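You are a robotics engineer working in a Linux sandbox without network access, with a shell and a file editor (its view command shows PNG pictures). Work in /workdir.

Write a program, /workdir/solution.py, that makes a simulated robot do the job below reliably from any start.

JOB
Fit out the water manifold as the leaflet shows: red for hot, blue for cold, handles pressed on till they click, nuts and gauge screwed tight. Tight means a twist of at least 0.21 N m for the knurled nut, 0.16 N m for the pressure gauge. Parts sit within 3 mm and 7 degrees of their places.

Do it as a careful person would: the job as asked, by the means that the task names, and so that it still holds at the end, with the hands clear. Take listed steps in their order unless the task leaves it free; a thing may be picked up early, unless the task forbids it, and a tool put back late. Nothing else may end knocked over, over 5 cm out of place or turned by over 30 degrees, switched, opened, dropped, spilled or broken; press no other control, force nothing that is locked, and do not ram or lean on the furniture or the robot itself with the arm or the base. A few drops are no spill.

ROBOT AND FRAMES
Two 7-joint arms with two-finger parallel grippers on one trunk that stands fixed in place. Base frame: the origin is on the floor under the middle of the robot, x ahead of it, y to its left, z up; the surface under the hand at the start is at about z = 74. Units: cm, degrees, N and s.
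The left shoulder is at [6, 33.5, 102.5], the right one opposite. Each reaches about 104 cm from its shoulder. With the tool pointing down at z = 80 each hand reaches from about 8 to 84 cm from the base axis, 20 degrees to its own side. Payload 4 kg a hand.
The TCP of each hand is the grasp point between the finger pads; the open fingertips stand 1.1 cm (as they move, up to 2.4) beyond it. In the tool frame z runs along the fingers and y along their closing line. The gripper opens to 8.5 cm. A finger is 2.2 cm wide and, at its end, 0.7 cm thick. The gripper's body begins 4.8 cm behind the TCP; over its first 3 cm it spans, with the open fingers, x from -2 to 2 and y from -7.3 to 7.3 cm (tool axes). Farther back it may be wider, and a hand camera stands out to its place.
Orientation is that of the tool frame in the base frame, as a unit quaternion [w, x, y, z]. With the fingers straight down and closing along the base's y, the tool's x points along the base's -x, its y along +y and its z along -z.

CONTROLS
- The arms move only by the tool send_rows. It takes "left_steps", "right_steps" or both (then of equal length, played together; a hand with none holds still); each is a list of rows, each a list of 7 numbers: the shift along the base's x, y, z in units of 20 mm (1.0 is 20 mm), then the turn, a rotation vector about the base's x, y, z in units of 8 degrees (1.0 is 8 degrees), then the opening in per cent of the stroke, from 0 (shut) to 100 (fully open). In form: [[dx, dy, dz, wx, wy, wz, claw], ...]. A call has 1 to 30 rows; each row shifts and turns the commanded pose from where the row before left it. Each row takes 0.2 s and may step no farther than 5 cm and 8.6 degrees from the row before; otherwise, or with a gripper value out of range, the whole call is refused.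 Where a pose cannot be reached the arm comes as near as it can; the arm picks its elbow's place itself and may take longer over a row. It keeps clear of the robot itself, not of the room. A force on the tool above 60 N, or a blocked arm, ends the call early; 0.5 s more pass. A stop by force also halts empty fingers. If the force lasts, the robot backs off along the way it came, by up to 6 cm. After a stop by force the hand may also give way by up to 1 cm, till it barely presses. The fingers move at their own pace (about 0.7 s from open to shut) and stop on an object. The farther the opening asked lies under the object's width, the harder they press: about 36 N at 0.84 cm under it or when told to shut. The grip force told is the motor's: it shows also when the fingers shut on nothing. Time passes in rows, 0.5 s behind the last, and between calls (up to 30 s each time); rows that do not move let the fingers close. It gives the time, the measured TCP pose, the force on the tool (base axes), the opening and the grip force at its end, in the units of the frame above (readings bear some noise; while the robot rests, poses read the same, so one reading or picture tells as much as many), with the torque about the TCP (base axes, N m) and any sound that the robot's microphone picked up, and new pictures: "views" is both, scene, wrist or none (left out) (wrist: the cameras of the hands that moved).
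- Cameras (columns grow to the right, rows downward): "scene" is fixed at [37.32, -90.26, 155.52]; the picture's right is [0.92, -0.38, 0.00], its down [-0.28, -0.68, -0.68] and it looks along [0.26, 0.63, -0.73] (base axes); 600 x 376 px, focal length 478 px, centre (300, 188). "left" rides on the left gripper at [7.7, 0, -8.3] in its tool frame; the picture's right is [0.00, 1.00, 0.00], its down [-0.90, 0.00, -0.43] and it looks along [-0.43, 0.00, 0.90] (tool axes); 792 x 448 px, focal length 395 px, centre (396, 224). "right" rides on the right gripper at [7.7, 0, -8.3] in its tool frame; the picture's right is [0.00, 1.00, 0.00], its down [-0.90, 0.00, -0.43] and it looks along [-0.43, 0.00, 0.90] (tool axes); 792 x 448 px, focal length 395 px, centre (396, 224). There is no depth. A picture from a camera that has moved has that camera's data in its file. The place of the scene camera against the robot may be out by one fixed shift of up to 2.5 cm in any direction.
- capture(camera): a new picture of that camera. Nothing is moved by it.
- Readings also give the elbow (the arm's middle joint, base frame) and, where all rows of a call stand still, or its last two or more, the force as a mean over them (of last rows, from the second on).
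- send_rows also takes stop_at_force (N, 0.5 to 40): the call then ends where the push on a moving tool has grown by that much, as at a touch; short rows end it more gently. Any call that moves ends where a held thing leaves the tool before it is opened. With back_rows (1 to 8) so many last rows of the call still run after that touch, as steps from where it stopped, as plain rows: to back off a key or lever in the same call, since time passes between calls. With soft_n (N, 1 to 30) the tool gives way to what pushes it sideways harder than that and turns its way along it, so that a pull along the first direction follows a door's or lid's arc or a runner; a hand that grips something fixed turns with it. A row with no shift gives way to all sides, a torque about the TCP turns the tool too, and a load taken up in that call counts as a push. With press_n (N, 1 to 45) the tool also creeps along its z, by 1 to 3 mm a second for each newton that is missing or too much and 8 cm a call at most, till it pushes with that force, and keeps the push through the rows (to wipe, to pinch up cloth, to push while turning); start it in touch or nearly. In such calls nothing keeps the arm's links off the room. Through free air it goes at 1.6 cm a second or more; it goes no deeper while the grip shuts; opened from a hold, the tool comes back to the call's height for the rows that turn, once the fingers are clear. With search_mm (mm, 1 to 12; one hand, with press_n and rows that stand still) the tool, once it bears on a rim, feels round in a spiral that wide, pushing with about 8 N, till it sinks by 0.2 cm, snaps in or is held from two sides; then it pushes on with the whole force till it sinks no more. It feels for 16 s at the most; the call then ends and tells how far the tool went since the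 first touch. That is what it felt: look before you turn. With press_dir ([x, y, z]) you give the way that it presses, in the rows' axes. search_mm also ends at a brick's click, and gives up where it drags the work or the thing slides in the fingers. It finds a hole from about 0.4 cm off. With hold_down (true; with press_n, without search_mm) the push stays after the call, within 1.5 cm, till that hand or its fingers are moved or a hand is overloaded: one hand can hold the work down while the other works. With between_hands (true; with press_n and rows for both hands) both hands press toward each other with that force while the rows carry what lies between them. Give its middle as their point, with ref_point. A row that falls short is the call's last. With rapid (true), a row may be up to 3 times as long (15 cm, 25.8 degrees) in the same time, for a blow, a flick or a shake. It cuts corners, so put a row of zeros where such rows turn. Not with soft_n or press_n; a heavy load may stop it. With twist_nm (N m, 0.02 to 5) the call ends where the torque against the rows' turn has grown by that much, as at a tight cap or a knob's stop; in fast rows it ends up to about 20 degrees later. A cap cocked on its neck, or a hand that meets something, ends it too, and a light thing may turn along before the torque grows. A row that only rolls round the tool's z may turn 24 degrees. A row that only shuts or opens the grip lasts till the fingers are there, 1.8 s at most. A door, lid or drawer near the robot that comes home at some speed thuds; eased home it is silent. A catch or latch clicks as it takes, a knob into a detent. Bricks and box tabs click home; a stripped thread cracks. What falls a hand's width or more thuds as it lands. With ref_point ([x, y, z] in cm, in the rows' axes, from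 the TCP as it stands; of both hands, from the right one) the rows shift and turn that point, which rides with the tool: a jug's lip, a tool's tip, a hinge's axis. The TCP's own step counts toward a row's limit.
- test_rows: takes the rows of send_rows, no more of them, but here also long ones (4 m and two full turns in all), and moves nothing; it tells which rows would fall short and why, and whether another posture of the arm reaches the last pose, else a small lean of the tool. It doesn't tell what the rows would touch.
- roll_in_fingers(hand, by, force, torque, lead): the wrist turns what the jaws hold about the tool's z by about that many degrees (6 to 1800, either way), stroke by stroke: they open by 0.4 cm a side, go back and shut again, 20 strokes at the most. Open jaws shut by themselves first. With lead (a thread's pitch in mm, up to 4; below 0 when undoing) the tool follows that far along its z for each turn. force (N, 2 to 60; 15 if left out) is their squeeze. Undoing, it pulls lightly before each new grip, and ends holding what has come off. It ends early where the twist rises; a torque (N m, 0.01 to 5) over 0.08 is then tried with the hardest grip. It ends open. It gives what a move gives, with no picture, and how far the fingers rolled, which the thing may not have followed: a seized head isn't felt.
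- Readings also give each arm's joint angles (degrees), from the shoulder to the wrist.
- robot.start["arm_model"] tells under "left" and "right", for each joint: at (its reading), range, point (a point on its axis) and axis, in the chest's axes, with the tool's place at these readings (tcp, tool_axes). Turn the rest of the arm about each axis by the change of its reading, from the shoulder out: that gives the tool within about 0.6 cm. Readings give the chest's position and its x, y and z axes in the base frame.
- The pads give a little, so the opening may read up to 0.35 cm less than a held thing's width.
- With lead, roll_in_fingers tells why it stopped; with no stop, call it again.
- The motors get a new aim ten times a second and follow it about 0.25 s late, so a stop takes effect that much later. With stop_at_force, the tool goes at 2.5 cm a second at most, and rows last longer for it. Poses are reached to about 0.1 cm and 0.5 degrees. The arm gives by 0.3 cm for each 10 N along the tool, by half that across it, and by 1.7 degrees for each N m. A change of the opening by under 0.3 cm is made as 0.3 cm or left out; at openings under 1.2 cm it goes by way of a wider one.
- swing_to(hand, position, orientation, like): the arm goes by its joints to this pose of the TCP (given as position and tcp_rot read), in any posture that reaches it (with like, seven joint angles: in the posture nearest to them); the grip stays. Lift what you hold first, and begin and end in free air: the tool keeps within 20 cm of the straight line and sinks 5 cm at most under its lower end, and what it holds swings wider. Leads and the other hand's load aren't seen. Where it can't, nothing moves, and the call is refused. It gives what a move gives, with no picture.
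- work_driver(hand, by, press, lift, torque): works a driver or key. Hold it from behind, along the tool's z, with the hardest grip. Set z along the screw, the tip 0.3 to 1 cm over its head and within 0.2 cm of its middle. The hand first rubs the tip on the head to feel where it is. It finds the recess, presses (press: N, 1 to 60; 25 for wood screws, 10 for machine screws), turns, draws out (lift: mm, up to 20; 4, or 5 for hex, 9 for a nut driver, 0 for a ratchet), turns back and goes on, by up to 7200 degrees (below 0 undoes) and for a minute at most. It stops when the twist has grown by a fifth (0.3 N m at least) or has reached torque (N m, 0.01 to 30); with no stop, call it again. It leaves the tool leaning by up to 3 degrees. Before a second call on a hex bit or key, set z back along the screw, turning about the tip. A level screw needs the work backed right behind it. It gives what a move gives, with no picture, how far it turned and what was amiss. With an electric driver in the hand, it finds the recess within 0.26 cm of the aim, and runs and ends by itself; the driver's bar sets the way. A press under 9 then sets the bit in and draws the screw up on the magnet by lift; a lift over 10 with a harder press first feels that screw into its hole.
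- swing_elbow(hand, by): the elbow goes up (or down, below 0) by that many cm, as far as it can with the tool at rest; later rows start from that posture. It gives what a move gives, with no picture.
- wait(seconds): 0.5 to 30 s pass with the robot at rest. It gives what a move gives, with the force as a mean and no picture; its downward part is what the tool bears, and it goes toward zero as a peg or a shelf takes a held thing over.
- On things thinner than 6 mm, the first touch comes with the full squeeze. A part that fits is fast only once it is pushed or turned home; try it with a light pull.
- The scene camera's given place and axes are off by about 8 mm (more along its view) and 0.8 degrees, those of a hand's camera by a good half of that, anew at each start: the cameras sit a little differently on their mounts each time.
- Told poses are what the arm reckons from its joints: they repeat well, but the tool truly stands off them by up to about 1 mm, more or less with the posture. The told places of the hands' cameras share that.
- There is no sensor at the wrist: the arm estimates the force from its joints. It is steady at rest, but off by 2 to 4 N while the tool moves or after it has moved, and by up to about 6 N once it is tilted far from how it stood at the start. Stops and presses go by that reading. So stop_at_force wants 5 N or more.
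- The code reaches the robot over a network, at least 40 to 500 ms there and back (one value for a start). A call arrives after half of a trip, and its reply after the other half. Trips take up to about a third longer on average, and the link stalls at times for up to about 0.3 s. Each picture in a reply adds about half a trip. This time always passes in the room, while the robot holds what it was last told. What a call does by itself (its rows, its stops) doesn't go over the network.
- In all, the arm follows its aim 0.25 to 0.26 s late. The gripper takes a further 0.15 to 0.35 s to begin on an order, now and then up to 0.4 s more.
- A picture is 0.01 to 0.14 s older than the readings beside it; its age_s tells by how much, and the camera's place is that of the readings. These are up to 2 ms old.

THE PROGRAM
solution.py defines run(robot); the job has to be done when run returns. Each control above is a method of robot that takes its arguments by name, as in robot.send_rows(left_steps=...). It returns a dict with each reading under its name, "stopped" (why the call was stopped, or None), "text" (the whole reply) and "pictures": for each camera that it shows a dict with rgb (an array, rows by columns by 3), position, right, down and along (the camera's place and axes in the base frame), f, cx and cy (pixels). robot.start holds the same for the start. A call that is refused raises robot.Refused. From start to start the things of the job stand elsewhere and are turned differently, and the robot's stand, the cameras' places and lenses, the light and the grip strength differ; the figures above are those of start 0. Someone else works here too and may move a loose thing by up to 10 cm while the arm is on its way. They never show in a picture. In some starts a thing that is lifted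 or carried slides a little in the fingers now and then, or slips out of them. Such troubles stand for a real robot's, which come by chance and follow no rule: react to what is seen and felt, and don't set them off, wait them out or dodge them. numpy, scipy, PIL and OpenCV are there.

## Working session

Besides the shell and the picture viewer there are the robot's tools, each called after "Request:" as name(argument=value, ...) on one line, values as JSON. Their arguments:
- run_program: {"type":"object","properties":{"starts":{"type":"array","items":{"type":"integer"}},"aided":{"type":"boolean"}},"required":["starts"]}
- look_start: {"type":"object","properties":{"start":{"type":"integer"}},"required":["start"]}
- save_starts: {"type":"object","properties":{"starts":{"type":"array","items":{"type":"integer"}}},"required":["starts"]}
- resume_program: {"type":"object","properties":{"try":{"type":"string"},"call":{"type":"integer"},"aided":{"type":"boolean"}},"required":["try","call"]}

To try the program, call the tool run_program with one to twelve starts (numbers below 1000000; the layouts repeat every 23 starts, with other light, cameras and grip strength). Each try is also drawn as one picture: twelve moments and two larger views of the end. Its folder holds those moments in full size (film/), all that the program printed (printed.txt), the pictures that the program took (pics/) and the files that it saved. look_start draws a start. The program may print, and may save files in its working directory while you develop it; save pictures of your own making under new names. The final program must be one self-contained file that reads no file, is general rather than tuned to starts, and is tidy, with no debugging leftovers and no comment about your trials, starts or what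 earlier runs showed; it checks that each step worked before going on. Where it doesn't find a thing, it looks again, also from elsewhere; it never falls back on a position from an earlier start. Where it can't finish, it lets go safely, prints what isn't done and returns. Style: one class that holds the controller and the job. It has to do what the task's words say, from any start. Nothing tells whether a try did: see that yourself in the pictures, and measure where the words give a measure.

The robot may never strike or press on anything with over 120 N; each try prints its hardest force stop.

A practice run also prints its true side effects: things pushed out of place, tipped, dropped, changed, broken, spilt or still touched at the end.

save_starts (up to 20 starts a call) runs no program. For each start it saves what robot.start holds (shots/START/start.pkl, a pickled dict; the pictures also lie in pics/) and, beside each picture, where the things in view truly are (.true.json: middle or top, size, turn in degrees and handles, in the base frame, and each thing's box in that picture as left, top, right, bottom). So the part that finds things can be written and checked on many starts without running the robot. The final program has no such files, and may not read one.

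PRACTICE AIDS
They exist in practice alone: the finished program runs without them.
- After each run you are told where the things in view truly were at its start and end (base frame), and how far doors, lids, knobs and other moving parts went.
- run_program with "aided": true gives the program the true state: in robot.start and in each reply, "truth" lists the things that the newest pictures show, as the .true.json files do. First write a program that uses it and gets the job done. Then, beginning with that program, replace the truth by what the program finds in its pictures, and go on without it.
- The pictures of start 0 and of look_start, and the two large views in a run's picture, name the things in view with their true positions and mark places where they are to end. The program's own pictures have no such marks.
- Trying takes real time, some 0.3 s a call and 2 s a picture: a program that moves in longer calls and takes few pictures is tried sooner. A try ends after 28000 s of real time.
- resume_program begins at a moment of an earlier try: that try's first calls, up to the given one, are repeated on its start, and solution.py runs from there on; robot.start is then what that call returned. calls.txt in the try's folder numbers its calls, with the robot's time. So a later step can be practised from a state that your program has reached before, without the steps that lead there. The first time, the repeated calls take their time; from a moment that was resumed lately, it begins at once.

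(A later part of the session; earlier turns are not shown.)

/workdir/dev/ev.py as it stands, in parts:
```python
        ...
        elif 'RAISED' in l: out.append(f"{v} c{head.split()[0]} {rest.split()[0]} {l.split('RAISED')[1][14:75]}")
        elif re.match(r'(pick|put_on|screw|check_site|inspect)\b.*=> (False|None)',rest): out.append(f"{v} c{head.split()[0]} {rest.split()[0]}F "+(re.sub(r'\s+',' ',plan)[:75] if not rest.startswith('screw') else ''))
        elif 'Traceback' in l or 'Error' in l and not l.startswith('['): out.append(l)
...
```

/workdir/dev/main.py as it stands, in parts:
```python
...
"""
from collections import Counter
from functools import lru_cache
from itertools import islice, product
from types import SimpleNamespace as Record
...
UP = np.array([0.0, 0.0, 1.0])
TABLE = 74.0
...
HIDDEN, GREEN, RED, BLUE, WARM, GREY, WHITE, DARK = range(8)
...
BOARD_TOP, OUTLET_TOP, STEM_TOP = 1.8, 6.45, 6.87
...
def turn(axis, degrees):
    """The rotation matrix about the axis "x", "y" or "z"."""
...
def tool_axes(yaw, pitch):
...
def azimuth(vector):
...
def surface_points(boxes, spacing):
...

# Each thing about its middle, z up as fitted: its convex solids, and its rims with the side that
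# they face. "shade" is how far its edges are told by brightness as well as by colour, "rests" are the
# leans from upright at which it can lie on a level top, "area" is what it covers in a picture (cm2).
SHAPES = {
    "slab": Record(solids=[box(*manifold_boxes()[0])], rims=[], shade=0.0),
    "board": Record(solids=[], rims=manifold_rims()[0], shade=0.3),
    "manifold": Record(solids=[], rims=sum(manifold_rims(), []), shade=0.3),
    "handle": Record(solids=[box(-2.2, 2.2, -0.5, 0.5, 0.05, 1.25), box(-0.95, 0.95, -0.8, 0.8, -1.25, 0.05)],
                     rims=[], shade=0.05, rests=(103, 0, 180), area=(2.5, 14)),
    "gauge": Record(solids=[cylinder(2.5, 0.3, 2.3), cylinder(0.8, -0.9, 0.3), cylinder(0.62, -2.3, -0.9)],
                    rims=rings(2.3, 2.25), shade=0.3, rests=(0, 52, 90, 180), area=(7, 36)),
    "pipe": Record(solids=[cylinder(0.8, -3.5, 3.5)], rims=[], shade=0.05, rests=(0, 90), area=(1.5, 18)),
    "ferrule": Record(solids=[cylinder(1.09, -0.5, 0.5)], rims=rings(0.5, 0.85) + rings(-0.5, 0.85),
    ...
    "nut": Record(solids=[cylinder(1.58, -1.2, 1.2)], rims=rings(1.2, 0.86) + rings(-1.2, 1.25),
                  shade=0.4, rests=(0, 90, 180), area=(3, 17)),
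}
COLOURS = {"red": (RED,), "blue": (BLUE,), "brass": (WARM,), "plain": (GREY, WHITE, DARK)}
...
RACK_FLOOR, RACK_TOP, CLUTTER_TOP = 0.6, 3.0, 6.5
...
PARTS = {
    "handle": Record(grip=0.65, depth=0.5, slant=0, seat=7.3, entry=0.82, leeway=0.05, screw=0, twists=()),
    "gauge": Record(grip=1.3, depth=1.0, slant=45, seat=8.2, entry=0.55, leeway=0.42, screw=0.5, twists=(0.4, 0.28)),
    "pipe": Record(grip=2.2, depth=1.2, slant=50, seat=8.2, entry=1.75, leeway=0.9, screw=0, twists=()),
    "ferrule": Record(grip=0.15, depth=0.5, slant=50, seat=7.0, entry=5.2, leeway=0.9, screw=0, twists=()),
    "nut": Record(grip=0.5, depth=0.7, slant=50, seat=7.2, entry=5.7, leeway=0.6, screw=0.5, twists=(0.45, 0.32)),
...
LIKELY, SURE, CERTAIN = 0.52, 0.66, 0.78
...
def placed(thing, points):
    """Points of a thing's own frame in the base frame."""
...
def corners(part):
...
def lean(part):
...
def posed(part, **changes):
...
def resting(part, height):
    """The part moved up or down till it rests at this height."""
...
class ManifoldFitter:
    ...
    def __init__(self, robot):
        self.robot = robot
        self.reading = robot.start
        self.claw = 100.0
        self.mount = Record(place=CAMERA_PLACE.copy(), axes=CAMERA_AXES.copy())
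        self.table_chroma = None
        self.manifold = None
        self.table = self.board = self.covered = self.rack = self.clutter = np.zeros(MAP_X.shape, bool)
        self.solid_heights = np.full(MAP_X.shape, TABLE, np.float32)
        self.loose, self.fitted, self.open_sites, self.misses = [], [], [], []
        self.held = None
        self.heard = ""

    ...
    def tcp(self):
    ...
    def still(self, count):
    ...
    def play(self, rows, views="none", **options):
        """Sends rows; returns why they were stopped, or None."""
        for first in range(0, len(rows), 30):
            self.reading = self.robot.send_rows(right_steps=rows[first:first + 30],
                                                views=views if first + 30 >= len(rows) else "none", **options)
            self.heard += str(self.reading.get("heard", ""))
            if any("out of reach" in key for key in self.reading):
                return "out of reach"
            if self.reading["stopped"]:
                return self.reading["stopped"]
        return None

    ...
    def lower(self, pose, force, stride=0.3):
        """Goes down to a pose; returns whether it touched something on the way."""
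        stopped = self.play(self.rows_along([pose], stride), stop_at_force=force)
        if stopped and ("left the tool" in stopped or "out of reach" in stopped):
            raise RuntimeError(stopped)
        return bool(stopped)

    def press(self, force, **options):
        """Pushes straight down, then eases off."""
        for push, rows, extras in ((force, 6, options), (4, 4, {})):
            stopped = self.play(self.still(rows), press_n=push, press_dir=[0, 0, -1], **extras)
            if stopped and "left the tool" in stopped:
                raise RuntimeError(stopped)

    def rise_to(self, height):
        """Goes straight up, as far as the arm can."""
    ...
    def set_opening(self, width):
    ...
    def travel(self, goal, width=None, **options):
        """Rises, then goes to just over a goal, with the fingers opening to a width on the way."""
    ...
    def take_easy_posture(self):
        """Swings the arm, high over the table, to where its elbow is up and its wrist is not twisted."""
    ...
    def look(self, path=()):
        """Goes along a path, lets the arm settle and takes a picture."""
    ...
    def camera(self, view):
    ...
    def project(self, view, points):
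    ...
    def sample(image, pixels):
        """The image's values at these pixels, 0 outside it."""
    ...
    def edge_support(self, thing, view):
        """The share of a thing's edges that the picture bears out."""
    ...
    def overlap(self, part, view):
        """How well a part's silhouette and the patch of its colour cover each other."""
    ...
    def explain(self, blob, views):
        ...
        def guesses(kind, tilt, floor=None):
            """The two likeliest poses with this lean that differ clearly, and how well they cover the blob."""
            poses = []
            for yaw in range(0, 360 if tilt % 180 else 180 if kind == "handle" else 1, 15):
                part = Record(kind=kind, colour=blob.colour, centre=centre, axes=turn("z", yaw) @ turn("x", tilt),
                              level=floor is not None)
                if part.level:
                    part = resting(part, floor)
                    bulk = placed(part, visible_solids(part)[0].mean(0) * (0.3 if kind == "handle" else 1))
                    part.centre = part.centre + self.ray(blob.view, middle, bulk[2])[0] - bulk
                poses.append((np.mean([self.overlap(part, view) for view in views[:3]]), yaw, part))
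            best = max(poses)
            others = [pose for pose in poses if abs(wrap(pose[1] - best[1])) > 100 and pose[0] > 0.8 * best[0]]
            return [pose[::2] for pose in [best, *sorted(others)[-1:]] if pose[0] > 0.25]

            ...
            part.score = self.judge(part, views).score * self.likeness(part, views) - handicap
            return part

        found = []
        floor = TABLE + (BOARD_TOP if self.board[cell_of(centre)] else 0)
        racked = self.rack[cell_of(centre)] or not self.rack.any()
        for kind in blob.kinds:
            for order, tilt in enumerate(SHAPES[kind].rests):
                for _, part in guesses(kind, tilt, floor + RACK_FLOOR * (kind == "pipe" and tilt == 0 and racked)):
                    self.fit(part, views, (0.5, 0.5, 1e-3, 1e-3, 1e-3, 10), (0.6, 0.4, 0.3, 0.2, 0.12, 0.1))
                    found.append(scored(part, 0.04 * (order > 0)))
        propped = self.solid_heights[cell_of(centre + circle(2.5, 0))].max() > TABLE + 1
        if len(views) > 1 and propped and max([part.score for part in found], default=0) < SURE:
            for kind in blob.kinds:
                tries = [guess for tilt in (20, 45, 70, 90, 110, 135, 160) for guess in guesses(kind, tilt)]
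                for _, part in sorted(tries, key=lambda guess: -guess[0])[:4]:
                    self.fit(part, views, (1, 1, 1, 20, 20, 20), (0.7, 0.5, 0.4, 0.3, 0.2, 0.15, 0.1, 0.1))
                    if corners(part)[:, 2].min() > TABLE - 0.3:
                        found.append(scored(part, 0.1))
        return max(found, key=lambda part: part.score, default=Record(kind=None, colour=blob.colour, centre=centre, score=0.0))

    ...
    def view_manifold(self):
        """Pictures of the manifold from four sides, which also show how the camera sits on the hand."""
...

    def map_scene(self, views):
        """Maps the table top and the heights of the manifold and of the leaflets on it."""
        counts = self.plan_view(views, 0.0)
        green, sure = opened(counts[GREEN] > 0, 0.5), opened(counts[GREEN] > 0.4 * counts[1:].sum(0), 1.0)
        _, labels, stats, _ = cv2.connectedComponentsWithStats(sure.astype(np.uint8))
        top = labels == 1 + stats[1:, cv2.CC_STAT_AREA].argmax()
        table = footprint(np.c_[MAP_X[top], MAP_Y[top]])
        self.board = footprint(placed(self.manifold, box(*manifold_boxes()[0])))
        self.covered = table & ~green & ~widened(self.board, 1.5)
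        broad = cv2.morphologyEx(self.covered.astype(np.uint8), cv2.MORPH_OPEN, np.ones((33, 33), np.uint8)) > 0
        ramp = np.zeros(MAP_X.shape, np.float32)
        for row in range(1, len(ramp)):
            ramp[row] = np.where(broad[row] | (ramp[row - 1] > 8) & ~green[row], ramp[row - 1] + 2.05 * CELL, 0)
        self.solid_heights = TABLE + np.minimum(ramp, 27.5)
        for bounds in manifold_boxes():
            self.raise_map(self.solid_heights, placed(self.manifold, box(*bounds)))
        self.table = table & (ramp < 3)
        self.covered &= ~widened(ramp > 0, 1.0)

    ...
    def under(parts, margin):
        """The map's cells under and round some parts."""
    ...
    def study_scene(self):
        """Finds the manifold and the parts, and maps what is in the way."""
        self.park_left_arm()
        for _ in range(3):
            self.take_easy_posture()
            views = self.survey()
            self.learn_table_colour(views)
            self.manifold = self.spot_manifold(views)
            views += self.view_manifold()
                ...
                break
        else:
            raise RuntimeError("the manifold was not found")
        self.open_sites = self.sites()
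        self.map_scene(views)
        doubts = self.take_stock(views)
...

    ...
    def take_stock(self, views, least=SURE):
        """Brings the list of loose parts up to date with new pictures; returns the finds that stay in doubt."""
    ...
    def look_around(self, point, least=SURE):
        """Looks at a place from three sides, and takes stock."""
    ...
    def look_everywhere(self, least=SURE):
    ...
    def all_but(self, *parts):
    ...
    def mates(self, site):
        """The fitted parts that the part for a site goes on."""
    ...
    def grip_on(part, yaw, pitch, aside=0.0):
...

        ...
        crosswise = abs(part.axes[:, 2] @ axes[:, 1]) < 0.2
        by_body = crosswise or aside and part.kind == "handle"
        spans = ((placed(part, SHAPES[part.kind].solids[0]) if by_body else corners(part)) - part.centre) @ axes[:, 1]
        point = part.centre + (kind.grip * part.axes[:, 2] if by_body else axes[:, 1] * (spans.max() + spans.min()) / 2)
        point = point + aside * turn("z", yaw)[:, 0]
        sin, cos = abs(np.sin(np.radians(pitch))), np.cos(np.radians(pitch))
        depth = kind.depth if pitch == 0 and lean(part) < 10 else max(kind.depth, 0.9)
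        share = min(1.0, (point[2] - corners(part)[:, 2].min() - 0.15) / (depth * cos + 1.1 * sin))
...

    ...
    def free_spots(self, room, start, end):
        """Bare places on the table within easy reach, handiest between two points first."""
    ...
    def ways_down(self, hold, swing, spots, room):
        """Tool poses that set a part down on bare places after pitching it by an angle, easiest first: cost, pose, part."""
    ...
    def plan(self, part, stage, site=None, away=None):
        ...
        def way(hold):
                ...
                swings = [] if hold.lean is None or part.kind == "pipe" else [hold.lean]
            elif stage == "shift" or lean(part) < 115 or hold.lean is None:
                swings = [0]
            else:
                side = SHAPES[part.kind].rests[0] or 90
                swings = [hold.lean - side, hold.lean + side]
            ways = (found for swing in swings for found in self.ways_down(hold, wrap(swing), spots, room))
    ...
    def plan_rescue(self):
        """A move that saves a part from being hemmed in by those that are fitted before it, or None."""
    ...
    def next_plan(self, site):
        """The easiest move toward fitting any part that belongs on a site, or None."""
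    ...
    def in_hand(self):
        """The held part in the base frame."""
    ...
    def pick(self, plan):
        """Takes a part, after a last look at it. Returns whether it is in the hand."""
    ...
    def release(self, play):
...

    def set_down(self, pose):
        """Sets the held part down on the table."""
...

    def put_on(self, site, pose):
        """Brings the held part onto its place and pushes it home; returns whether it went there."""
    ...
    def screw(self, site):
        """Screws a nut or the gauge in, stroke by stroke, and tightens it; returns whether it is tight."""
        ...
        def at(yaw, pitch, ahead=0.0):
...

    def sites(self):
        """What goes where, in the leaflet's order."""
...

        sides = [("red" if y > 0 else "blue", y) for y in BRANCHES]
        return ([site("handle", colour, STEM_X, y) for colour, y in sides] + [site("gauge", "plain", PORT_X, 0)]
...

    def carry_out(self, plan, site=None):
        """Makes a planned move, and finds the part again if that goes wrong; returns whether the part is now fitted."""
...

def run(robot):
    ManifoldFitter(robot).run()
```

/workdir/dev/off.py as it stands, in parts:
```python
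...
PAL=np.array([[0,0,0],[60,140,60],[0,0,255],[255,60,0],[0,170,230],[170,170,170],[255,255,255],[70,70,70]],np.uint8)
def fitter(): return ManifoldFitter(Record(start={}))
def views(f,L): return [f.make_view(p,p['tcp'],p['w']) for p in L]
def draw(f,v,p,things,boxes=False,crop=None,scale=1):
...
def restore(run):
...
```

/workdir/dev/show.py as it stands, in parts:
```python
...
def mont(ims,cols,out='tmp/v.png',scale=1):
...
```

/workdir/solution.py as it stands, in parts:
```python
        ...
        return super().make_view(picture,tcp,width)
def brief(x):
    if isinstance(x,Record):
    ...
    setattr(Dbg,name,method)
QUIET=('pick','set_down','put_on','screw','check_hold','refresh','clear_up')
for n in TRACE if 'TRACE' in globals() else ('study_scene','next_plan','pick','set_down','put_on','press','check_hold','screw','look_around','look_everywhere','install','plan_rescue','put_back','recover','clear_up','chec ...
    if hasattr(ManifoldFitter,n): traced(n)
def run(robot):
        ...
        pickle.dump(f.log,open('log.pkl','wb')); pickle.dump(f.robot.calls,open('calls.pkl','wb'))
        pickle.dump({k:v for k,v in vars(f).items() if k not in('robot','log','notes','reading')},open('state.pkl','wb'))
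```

View /workdir/tmp/v.png

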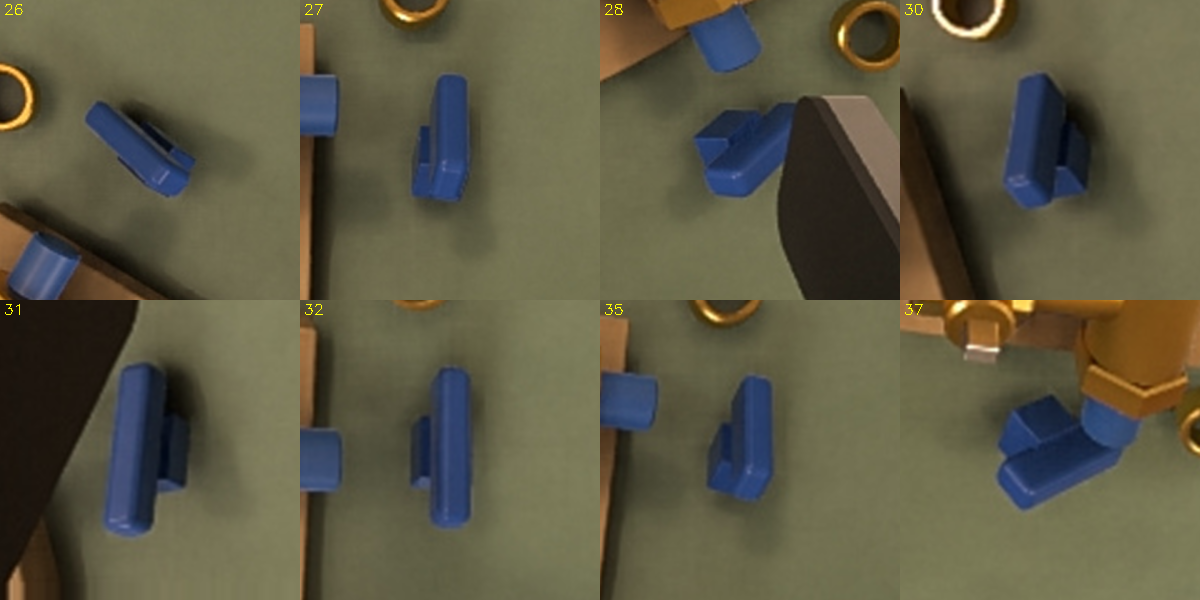

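```bash
cd /workdir; python - <<'E'
s=open('dev/main.py').read()
def rep(a,b,n=1):
    global s
    assert s.count(a)==n,(a,s.count(a))
    s=s.replace(a,b)
rep('''# Each thing about its middle''','''def tilts(axis, *angles):
    return [turn(axis, angle) for angle in angles]


# Each thing about its middle''')
rep('''"rests" are the
# leans from upright at which it can lie on a level top''','''"rests" are the
# ways in which it can lie on a level top''')
rep("rests=(103, 0, 180)",'rests=tilts("x", 103, 0, 180) + tilts("y", 37)')
rep("rests=(0, 52, 90, 180)",'rests=tilts("x", 0, 52, 90, 180)')
rep("rests=(0, 90, 180)",'rests=tilts("x", 0, 90, 180)')
rep("rests=(0, 90)",'rests=tilts("x", 0, 90)',2)
rep('''            """The two likeliest poses with this lean''','''            """The two likeliest poses with this tilt''')
rep('''range(0, 360 if tilt % 180 else 180 if kind == "handle" else 1, 15)''','''range(0, 360 if abs(tilt[2, 2]) < 0.99 else 180 if kind == "handle" else 1, 15)''')
rep('''axes=turn("z", yaw) @ turn("x", tilt),''','''axes=turn("z", yaw) @ tilt,''')
rep('''(kind == "pipe" and tilt == 0 and racked)''','''(kind == "pipe" and order == 0 and racked)''')
rep('''                tries = [guess for tilt in (20, 45, 70, 90, 110, 135, 160) for guess in guesses(kind, tilt)]
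''','''                tries = [guess for axis in ("xy" if kind == "handle" else "x")
                         for tilt in tilts(axis, 20, 45, 70, 90, 110, 135, 160) for guess in guesses(kind, tilt)]
''')
rep('''        by_body = crosswise or aside and part.kind == "handle"
        spans = ((placed(part, SHAPES[part.kind].solids[0]) if by_body else corners(part)) - part.centre) @ axes[:, 1]
''','''        by_body, shallow = crosswise or aside and part.kind == "handle", pitch == 0 and lean(part) < 10
        body_alone = by_body and (part.kind != "handle" or shallow or aside)
        spans = ((placed(part, SHAPES[part.kind].solids[0]) if body_alone else corners(part)) - part.centre) @ axes[:, 1]
''')
rep('''kind.depth if pitch == 0 and lean(part) < 10 else''','''kind.depth if shallow else''')
rep('''            elif stage == "shift" or lean(part) < 115 or hold.lean is None:
                swings = [0]
            else:
                side = SHAPES[part.kind].rests[0] or 90
''','''            elif stage == "shift" or lean(part) < 115 or hold.lean is None or part.kind == "handle" and hold.width < 2:
                swings = [0]
            else:
                side = 103 if part.kind == "handle" else 90
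''')
old=s[s.index("    def set_down(self, pose):"):s.index("    def put_on(self, site, pose):")]
new='''    def set_down(self, pose, tries=3):
        """Sets the held part down on the table, elsewhere if something has come to lie there."""
        self.travel(pose)
        place, yaw, pitch = pose
        axes = tool_axes(yaw, pitch)
        place = place + UP * (TABLE - corners(posed(self.held, centre=place + axes @ self.held.centre,
                                                    axes=axes @ self.held.axes))[:, 2].min())
        if not self.lower((place + 0.5 * UP, yaw, pitch), 8, stride=0.5):
            self.lower((place - 0.15 * UP, yaw, pitch), 6, stride=0.12)
        if self.tcp[2] > place[2] + 0.6 and tries > 1:
            self.clutter = self.clutter | self.under([self.in_hand()], 1.5)
            self.rise_to(self.tcp[2] + CLUTTER_TOP)
            self.put_back(tries - 1)
        else:
            self.loose.append(posed(resting(self.release(1.2), TABLE), level=True))

    def put_back(self, tries=3):
        """Sets the held part down on a bare place nearby, to take it afresh."""
        room = self.room(self.all_but())
        hold = Record(part=self.in_hand(), pose=self.pose, width=self.width)
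        way = next(self.ways_down(hold, 0.0, self.free_spots(room, self.tcp, self.tcp), room), None)
        if way is None:
            raise RuntimeError("there is no place to set it down")
        self.set_down(way[1], tries)

'''
s=s.replace(old,new)
open('dev/main.py','w').write(s)
E
cat > tmp/d1.py <<'E'
exec(open('dev/off.py').read())
f,L=at('019_start13',27); V=views(f,L[27:30])
f.loose=[p for p in f.loose if p.kind!='handle']
t=time.time(); print([(p.kind,p.centre,round(lean(p)),round(p.score,2)) for p in f.take_stock(V) if p.kind]); print(time.time()-t)
for p in f.loose:
    if p.kind=='handle': print(p.centre,lean(p),p.score,azimuth(p.axes[:,0]))
site=f.open_sites[0]; pl=f.next_plan(site); print(pl.stage,pl.hold.pose,pl.hold.width,pl.hold.lean,pl.pose)
E
python tmp/d1.py
```

```text
[('ferrule', array([ 82.41, -53.67,  74.5 ]), 0, 0.44)]
0.49151015281677246
[ 67.36 -37.44  75.57] 37.00000043689302 0.8586535089900794 -6.503990112679663
lay (array([ 67.71, -37.84,  76.8 ]), np.float64(83.49600988732033), 16) 4.236174277062647 None (array([ 65.7 , -42.53,  76.8 ]), np.float64(100.0), 16)
```

```bash
cd /workdir; cat > tmp/d2.py <<'E'
exec(open('dev/off.py').read())
ims=[]
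for run in sys.argv[1:]:
    f,L=restore(run); S=f.sites(); out={}
    for i,p in enumerate(L):
        if p['name']!='install' or not p['fitted']: continue
        f.fitted=p['fitted'][:-1]; q=p['fitted'][-1]
        v=views(f,[p])[0]
        if np.linalg.norm((v.tcp-q.centre)[:2])>4: continue
        oth=[s for s in S if s.kind==q.kind and not any(u.kind==s.kind and np.linalg.norm(u.centre-s.centre)<1 for u in p['fitted'])]
        o=min(oth,key=lambda s:np.linalg.norm(s.centre-q.centre),default=None)
        out.setdefault(q.kind,[]).append(f"{f.edge_support(q,v):.2f}/{f.overlap(q,v):.2f}"+(f"({f.edge_support(o,v):.2f}/{f.overlap(o,v):.2f})" if o else ''))
        if len(out[q.kind])==1: ims.append(draw(f,v,p,[q],crop=(q.centre,4.5,240),scale=2))
    print(run,out)
mont(ims,5)
E
python tmp/d2.py 019_start4 019_start8 019_start21
```

```text
019_start4 {'handle': ['0.92/0.86(0.30/0.00)', '0.88/0.87(0.16/0.00)', '0.90/0.90(0.27/0.00)', '0.92/0.91'], 'gauge': ['0.36/0.88'], 'pipe': ['0.75/0.93(0.18/0.00)', '0.78/0.93(0.24/0.00)', '0.75/0.92(0.15/0.00)', '0.77/0.94'], 'ferrule': ['0.43/0.00(0.44/0.00)', '0.62/0.00(0.25/0.00)', '0.56/0.00(0.30/0.00)', '0.41/0.00'], 'nut': ['0.51/0.15(0.35/0.00)', '0.52/0.15(0.00/0.00)', '0.39/0.15(0.30/0.00)', '0.55/0.16']}
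019_start8 {'handle': ['0.86/0.84(0.21/0.00)', '0.70/0.84(0.12/0.00)', '0.92/0.88(0.21/0.00)', '0.86/0.88'], 'gauge': ['0.49/0.91'], 'pipe': ['0.80/0.94(0.16/0.00)', '0.63/0.90(0.17/0.00)', '0.73/0.90(0.12/0.00)', '0.58/0.91'], 'ferrule': ['0.60/0.00(0.38/0.00)', '0.59/0.00(0.22/0.00)', '0.39/0.00(0.29/0.00)', '0.51/0.00'], 'nut': ['0.40/0.15(0.35/0.00)', '0.48/0.16(0.26/0.00)', '0.47/0.15(0.00/0.00)', '0.38/0.16']}
019_start21 {'handle': ['0.43/0.81(0.25/0.00)', '0.76/0.84(0.16/0.00)', '0.67/0.88(0.25/0.00)', '0.53/0.87'], 'gauge': ['0.45/0.87'], 'pipe': ['0.78/0.93(0.20/0.00)', '0.80/0.94(0.20/0.00)', '0.84/0.93(0.19/0.00)', '0.47/0.89'], 'ferrule': ['0.55/0.00(0.39/0.00)', '0.56/0.00(0.21/0.00)', '0.61/0.00(0.21/0.00)', '0.47/0.00'], 'nut': ['0.58/0.15(0.31/0.00)', '0.41/0.15(0.00/0.00)', '0.48/0.14(0.38/0.00)', '0.36/0.15']}
```

View /workdir/tmp/v.png

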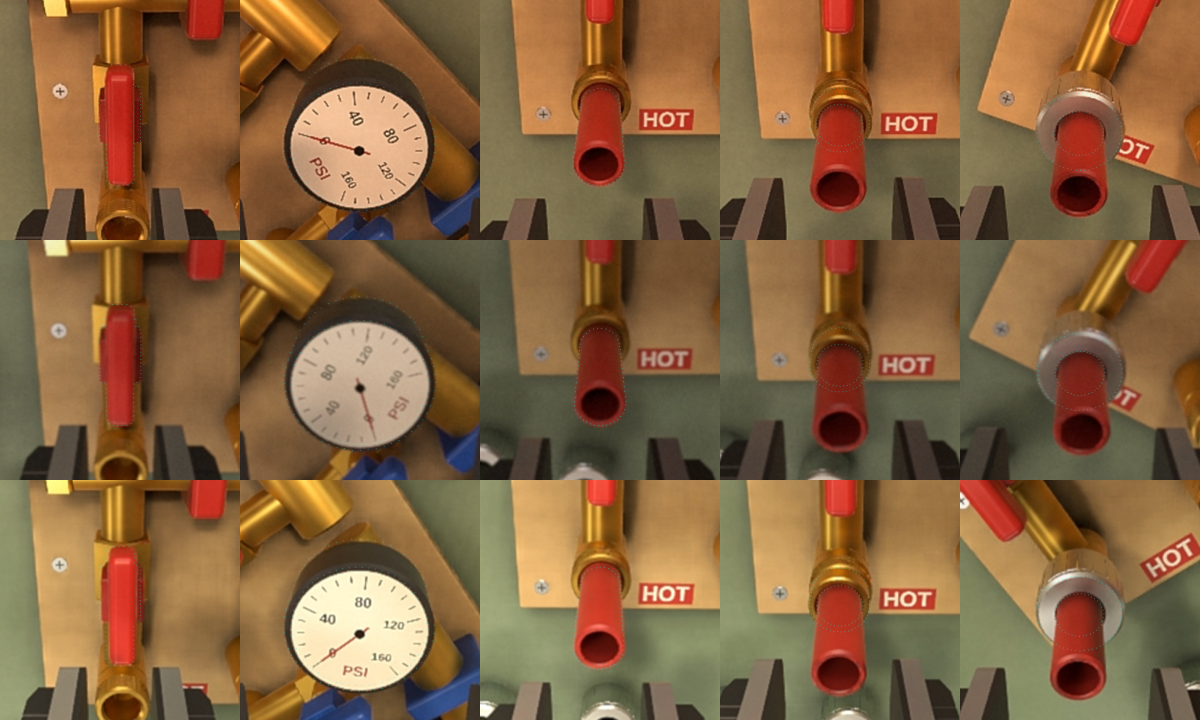

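```bash
cd /workdir; python - <<'E'
s=open('dev/main.py').read()
def rep(a,b,n=1):
    global s
    assert s.count(a)==n,(a,s.count(a))
    s=s.replace(a,b)
rep('''from collections import Counter
''','''from collections import Counter
from contextlib import suppress
''')
rep('''        self.reading = robot.start
''','''        self.troubles = (RuntimeError, robot.Refused)
        self.reading = robot.start
''')
rep('''            if any("out of reach" in key for key in self.reading):
                return "out of reach"
''','''            if self.held and "left the tool" in str(self.reading["stopped"]):
                self.held = None
                raise RuntimeError("the part slipped out of the fingers")
            if any("out of reach" in key for key in self.reading):
                return "out of reach"
''')
rep('''        if stopped and ("left the tool" in stopped or "out of reach" in stopped):
''','''        if stopped == "out of reach":
''')
rep('''        for push, rows, extras in ((force, 6, options), (4, 4, {})):
            stopped = self.play(self.still(rows), press_n=push, press_dir=[0, 0, -1], **extras)
            if stopped and "left the tool" in stopped:
                raise RuntimeError(stopped)
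''','''        self.play(self.still(6), press_n=force, press_dir=[0, 0, -1], **options)
        self.play(self.still(4), press_n=4, press_dir=[0, 0, -1])
''')
rep('''        self.open_sites = self.sites()
''','''        self.open_sites = self.sites(self.hot_side(views))
''')
rep('''    def map_scene(self, views):''','''    def hot_side(self, views):
        """1 if the manifold's red label is on its +y side, -1 if the blue one is."""
        votes = 0
        for side, view in product((1, -1), views):
            label = placed(self.manifold, surface_points([(-3.1, -2.1, 6.3 * side, 8.7 * side, BOARD_TOP, BOARD_TOP)], 0.2))
            colours = self.sample(self.colours(view), self.project(view, label))
            votes += side * (np.mean(colours == RED) - np.mean(colours == BLUE))
        return np.sign(votes) or 1

    def map_scene(self, views):''')
rep('''    def sites(self):''','''    def sites(self, hot_side):''')
rep('''"red" if y > 0 else''','''"red" if y * hot_side > 0 else''')
old=s[s.index("    def carry_out(self, plan, site=None):"):s.index("def run(robot):")]
new='''    def in_place(self, part):
        """Whether a picture from above shows a part on its place; a ring shows by hiding its pipe."""
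        self.rise_to(self.tcp[2] + 5)
        view = self.look([(part.centre + 8.5 * UP, self.yaw, 0.0)])
        pipe = next((mate for mate in self.mates(part) if mate.kind == "pipe"), None)
        if pipe is None:
            return self.overlap(part, view) > 0.45
        facing = turn("z", azimuth(self.camera(view)[0] - part.centre))
        shaft = part.centre + surface_points([(0.8, 0.8, -0.3, 0.3, -0.1, 0.4)], 0.1) @ facing.T
        return np.isin(self.sample(self.colours(view), self.project(view, shaft)), COLOURS[pipe.colour]).mean() < 0.7

    def carry_out(self, plan, site=None):
        """Makes a planned move, and finds the part again if that goes wrong; returns whether the part is now fitted."""
        try:
            if not self.pick(plan):
                lost_at = plan.part.centre
            elif plan.stage != "fit":
                self.set_down(plan.pose)
                lost_at = self.loose[-1].centre if plan.hold.skew else None
            elif self.put_on(site, plan.pose):
                self.release(0.7)
                kind, lost_at = PARTS[site.kind], site.centre
                part = posed(site, centre=site.centre - UP * kind.screw, tight=not kind.screw or self.screw(site))
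                if self.in_place(part):
                    self.fitted.append(part)
                    return True
            else:
                self.put_back()
                lost_at = self.loose[-1].centre
        except self.troubles as trouble:
            lost_at = self.tcp
            self.recover(trouble)
        if lost_at is not None:
            with suppress(*self.troubles):
                self.look_around(lost_at)
        return False

    def recover(self, trouble=None):
        """Gets the hand free and empty after a move that did not get through."""
        if self.held is None or self.width < 0.5:
            self.held = None
            self.set_opening(min(self.width + 0.6, 8.5))
        with suppress(*self.troubles):
            self.rise_to(self.tcp[2] + 6)
            if str(trouble) == "out of reach":
                self.take_easy_posture()
        for let_go in (self.put_back, self.put_back, self.let_down):
            with suppress(*self.troubles):
                if self.held:
                    let_go()

    def let_down(self):
        """Lowers the held part straight down till it touches, and leaves it there."""
        self.lower((np.r_[self.tcp[:2], TABLE], self.yaw, self.pitch), 6)
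        self.release(1.2)
        self.rise_to(self.tcp[2] + 6)

    def install(self, site):
        """Fits the part that belongs on a site; returns whether it is fitted."""
        searches = [SURE, LIKELY]
        for _ in range(16):
            try:
                plan = self.next_plan(site)
                if plan is None:
                    if not searches:
                        break
                    self.look_everywhere(searches.pop(0))
                elif self.carry_out(plan, site):
                    return True
            except self.troubles as trouble:
                self.recover(trouble)
        return False

    def do_job(self):
        self.study_scene()
        for _ in range(6):
            plan = self.plan_rescue()
            if plan is None:
                break
            self.carry_out(plan)
        for _ in range(2):
            for site in list(self.open_sites):
                underneath = {"ferrule": 1, "nut": 2}.get(site.kind, 0)
                if len(self.mates(site)) == underneath and self.install(site):
                    self.open_sites = [other for other in self.open_sites if other is not site]

    def run(self):
        try:
            self.do_job()
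            self.travel((np.array([45.0, -40.0, 100.0]), 180.0, 0.0), 8.5)
        except self.troubles as trouble:
            print(f"Stopped: {trouble}")
            self.recover()
        for site in self.open_sites:
            print(f"Not done: the {site.colour} {site.kind} at {site.centre.round(1)}")
        for part in self.fitted:
            if not part.tight:
                print(f"Not tight: the {part.kind} at {part.centre.round(1)}")


'''
s=s.replace(old,new)
open('dev/main.py','w').write(s)
d=open('dev/d2.py').read()
d=d.replace("'check_site','take_off','inspect')","'in_place','let_down','hot_side')").replace("if k not in('robot','log','notes','reading')","if k not in('robot','log','notes','reading','troubles')")
d=d.replace("QUIET=('pick',","QUIET=('hot_side','pick',")
d=d.replace("def brief(x):","    def do_job(s):\n        super().do_job(); s.robot.tag='end'; s.travel((s.manifold.centre + 22 * UP, 180.0, 0.0), 8.5); s.view_manifold()\ndef brief(x):")
open('dev/d2.py','w').write(d)
o=open('dev/off.py').read().replace("Record(start={})","Record(start={},Refused=KeyError)").replace("f.sites()","f.sites(1)")
open('dev/off.py','w').write(o)
e=open('dev/ev.py').read().replace("check_site|inspect","in_place").replace("=> (False|None)","=> (False|None|np.False_)")
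open('dev/ev.py','w').write(e)
E
grep -l "sites()" tmp/*.py | xargs sed -i 's/sites()/sites(1)/'; cat dev/main.py dev/d2.py > solution.py; python tmp/d1.py
```

```text
[('ferrule', array([ 82.41, -53.67,  74.5 ]), 0, 0.44)]
0.5162489414215088
[ 67.36 -37.44  75.57] 37.00000043689302 0.8586535089900794 -6.503990112679663
lay (array([ 67.71, -37.84,  76.8 ]), np.float64(83.49600988732033), 16) 4.236174277062647 None (array([ 65.7 , -42.53,  76.8 ]), np.float64(100.0), 16)
```

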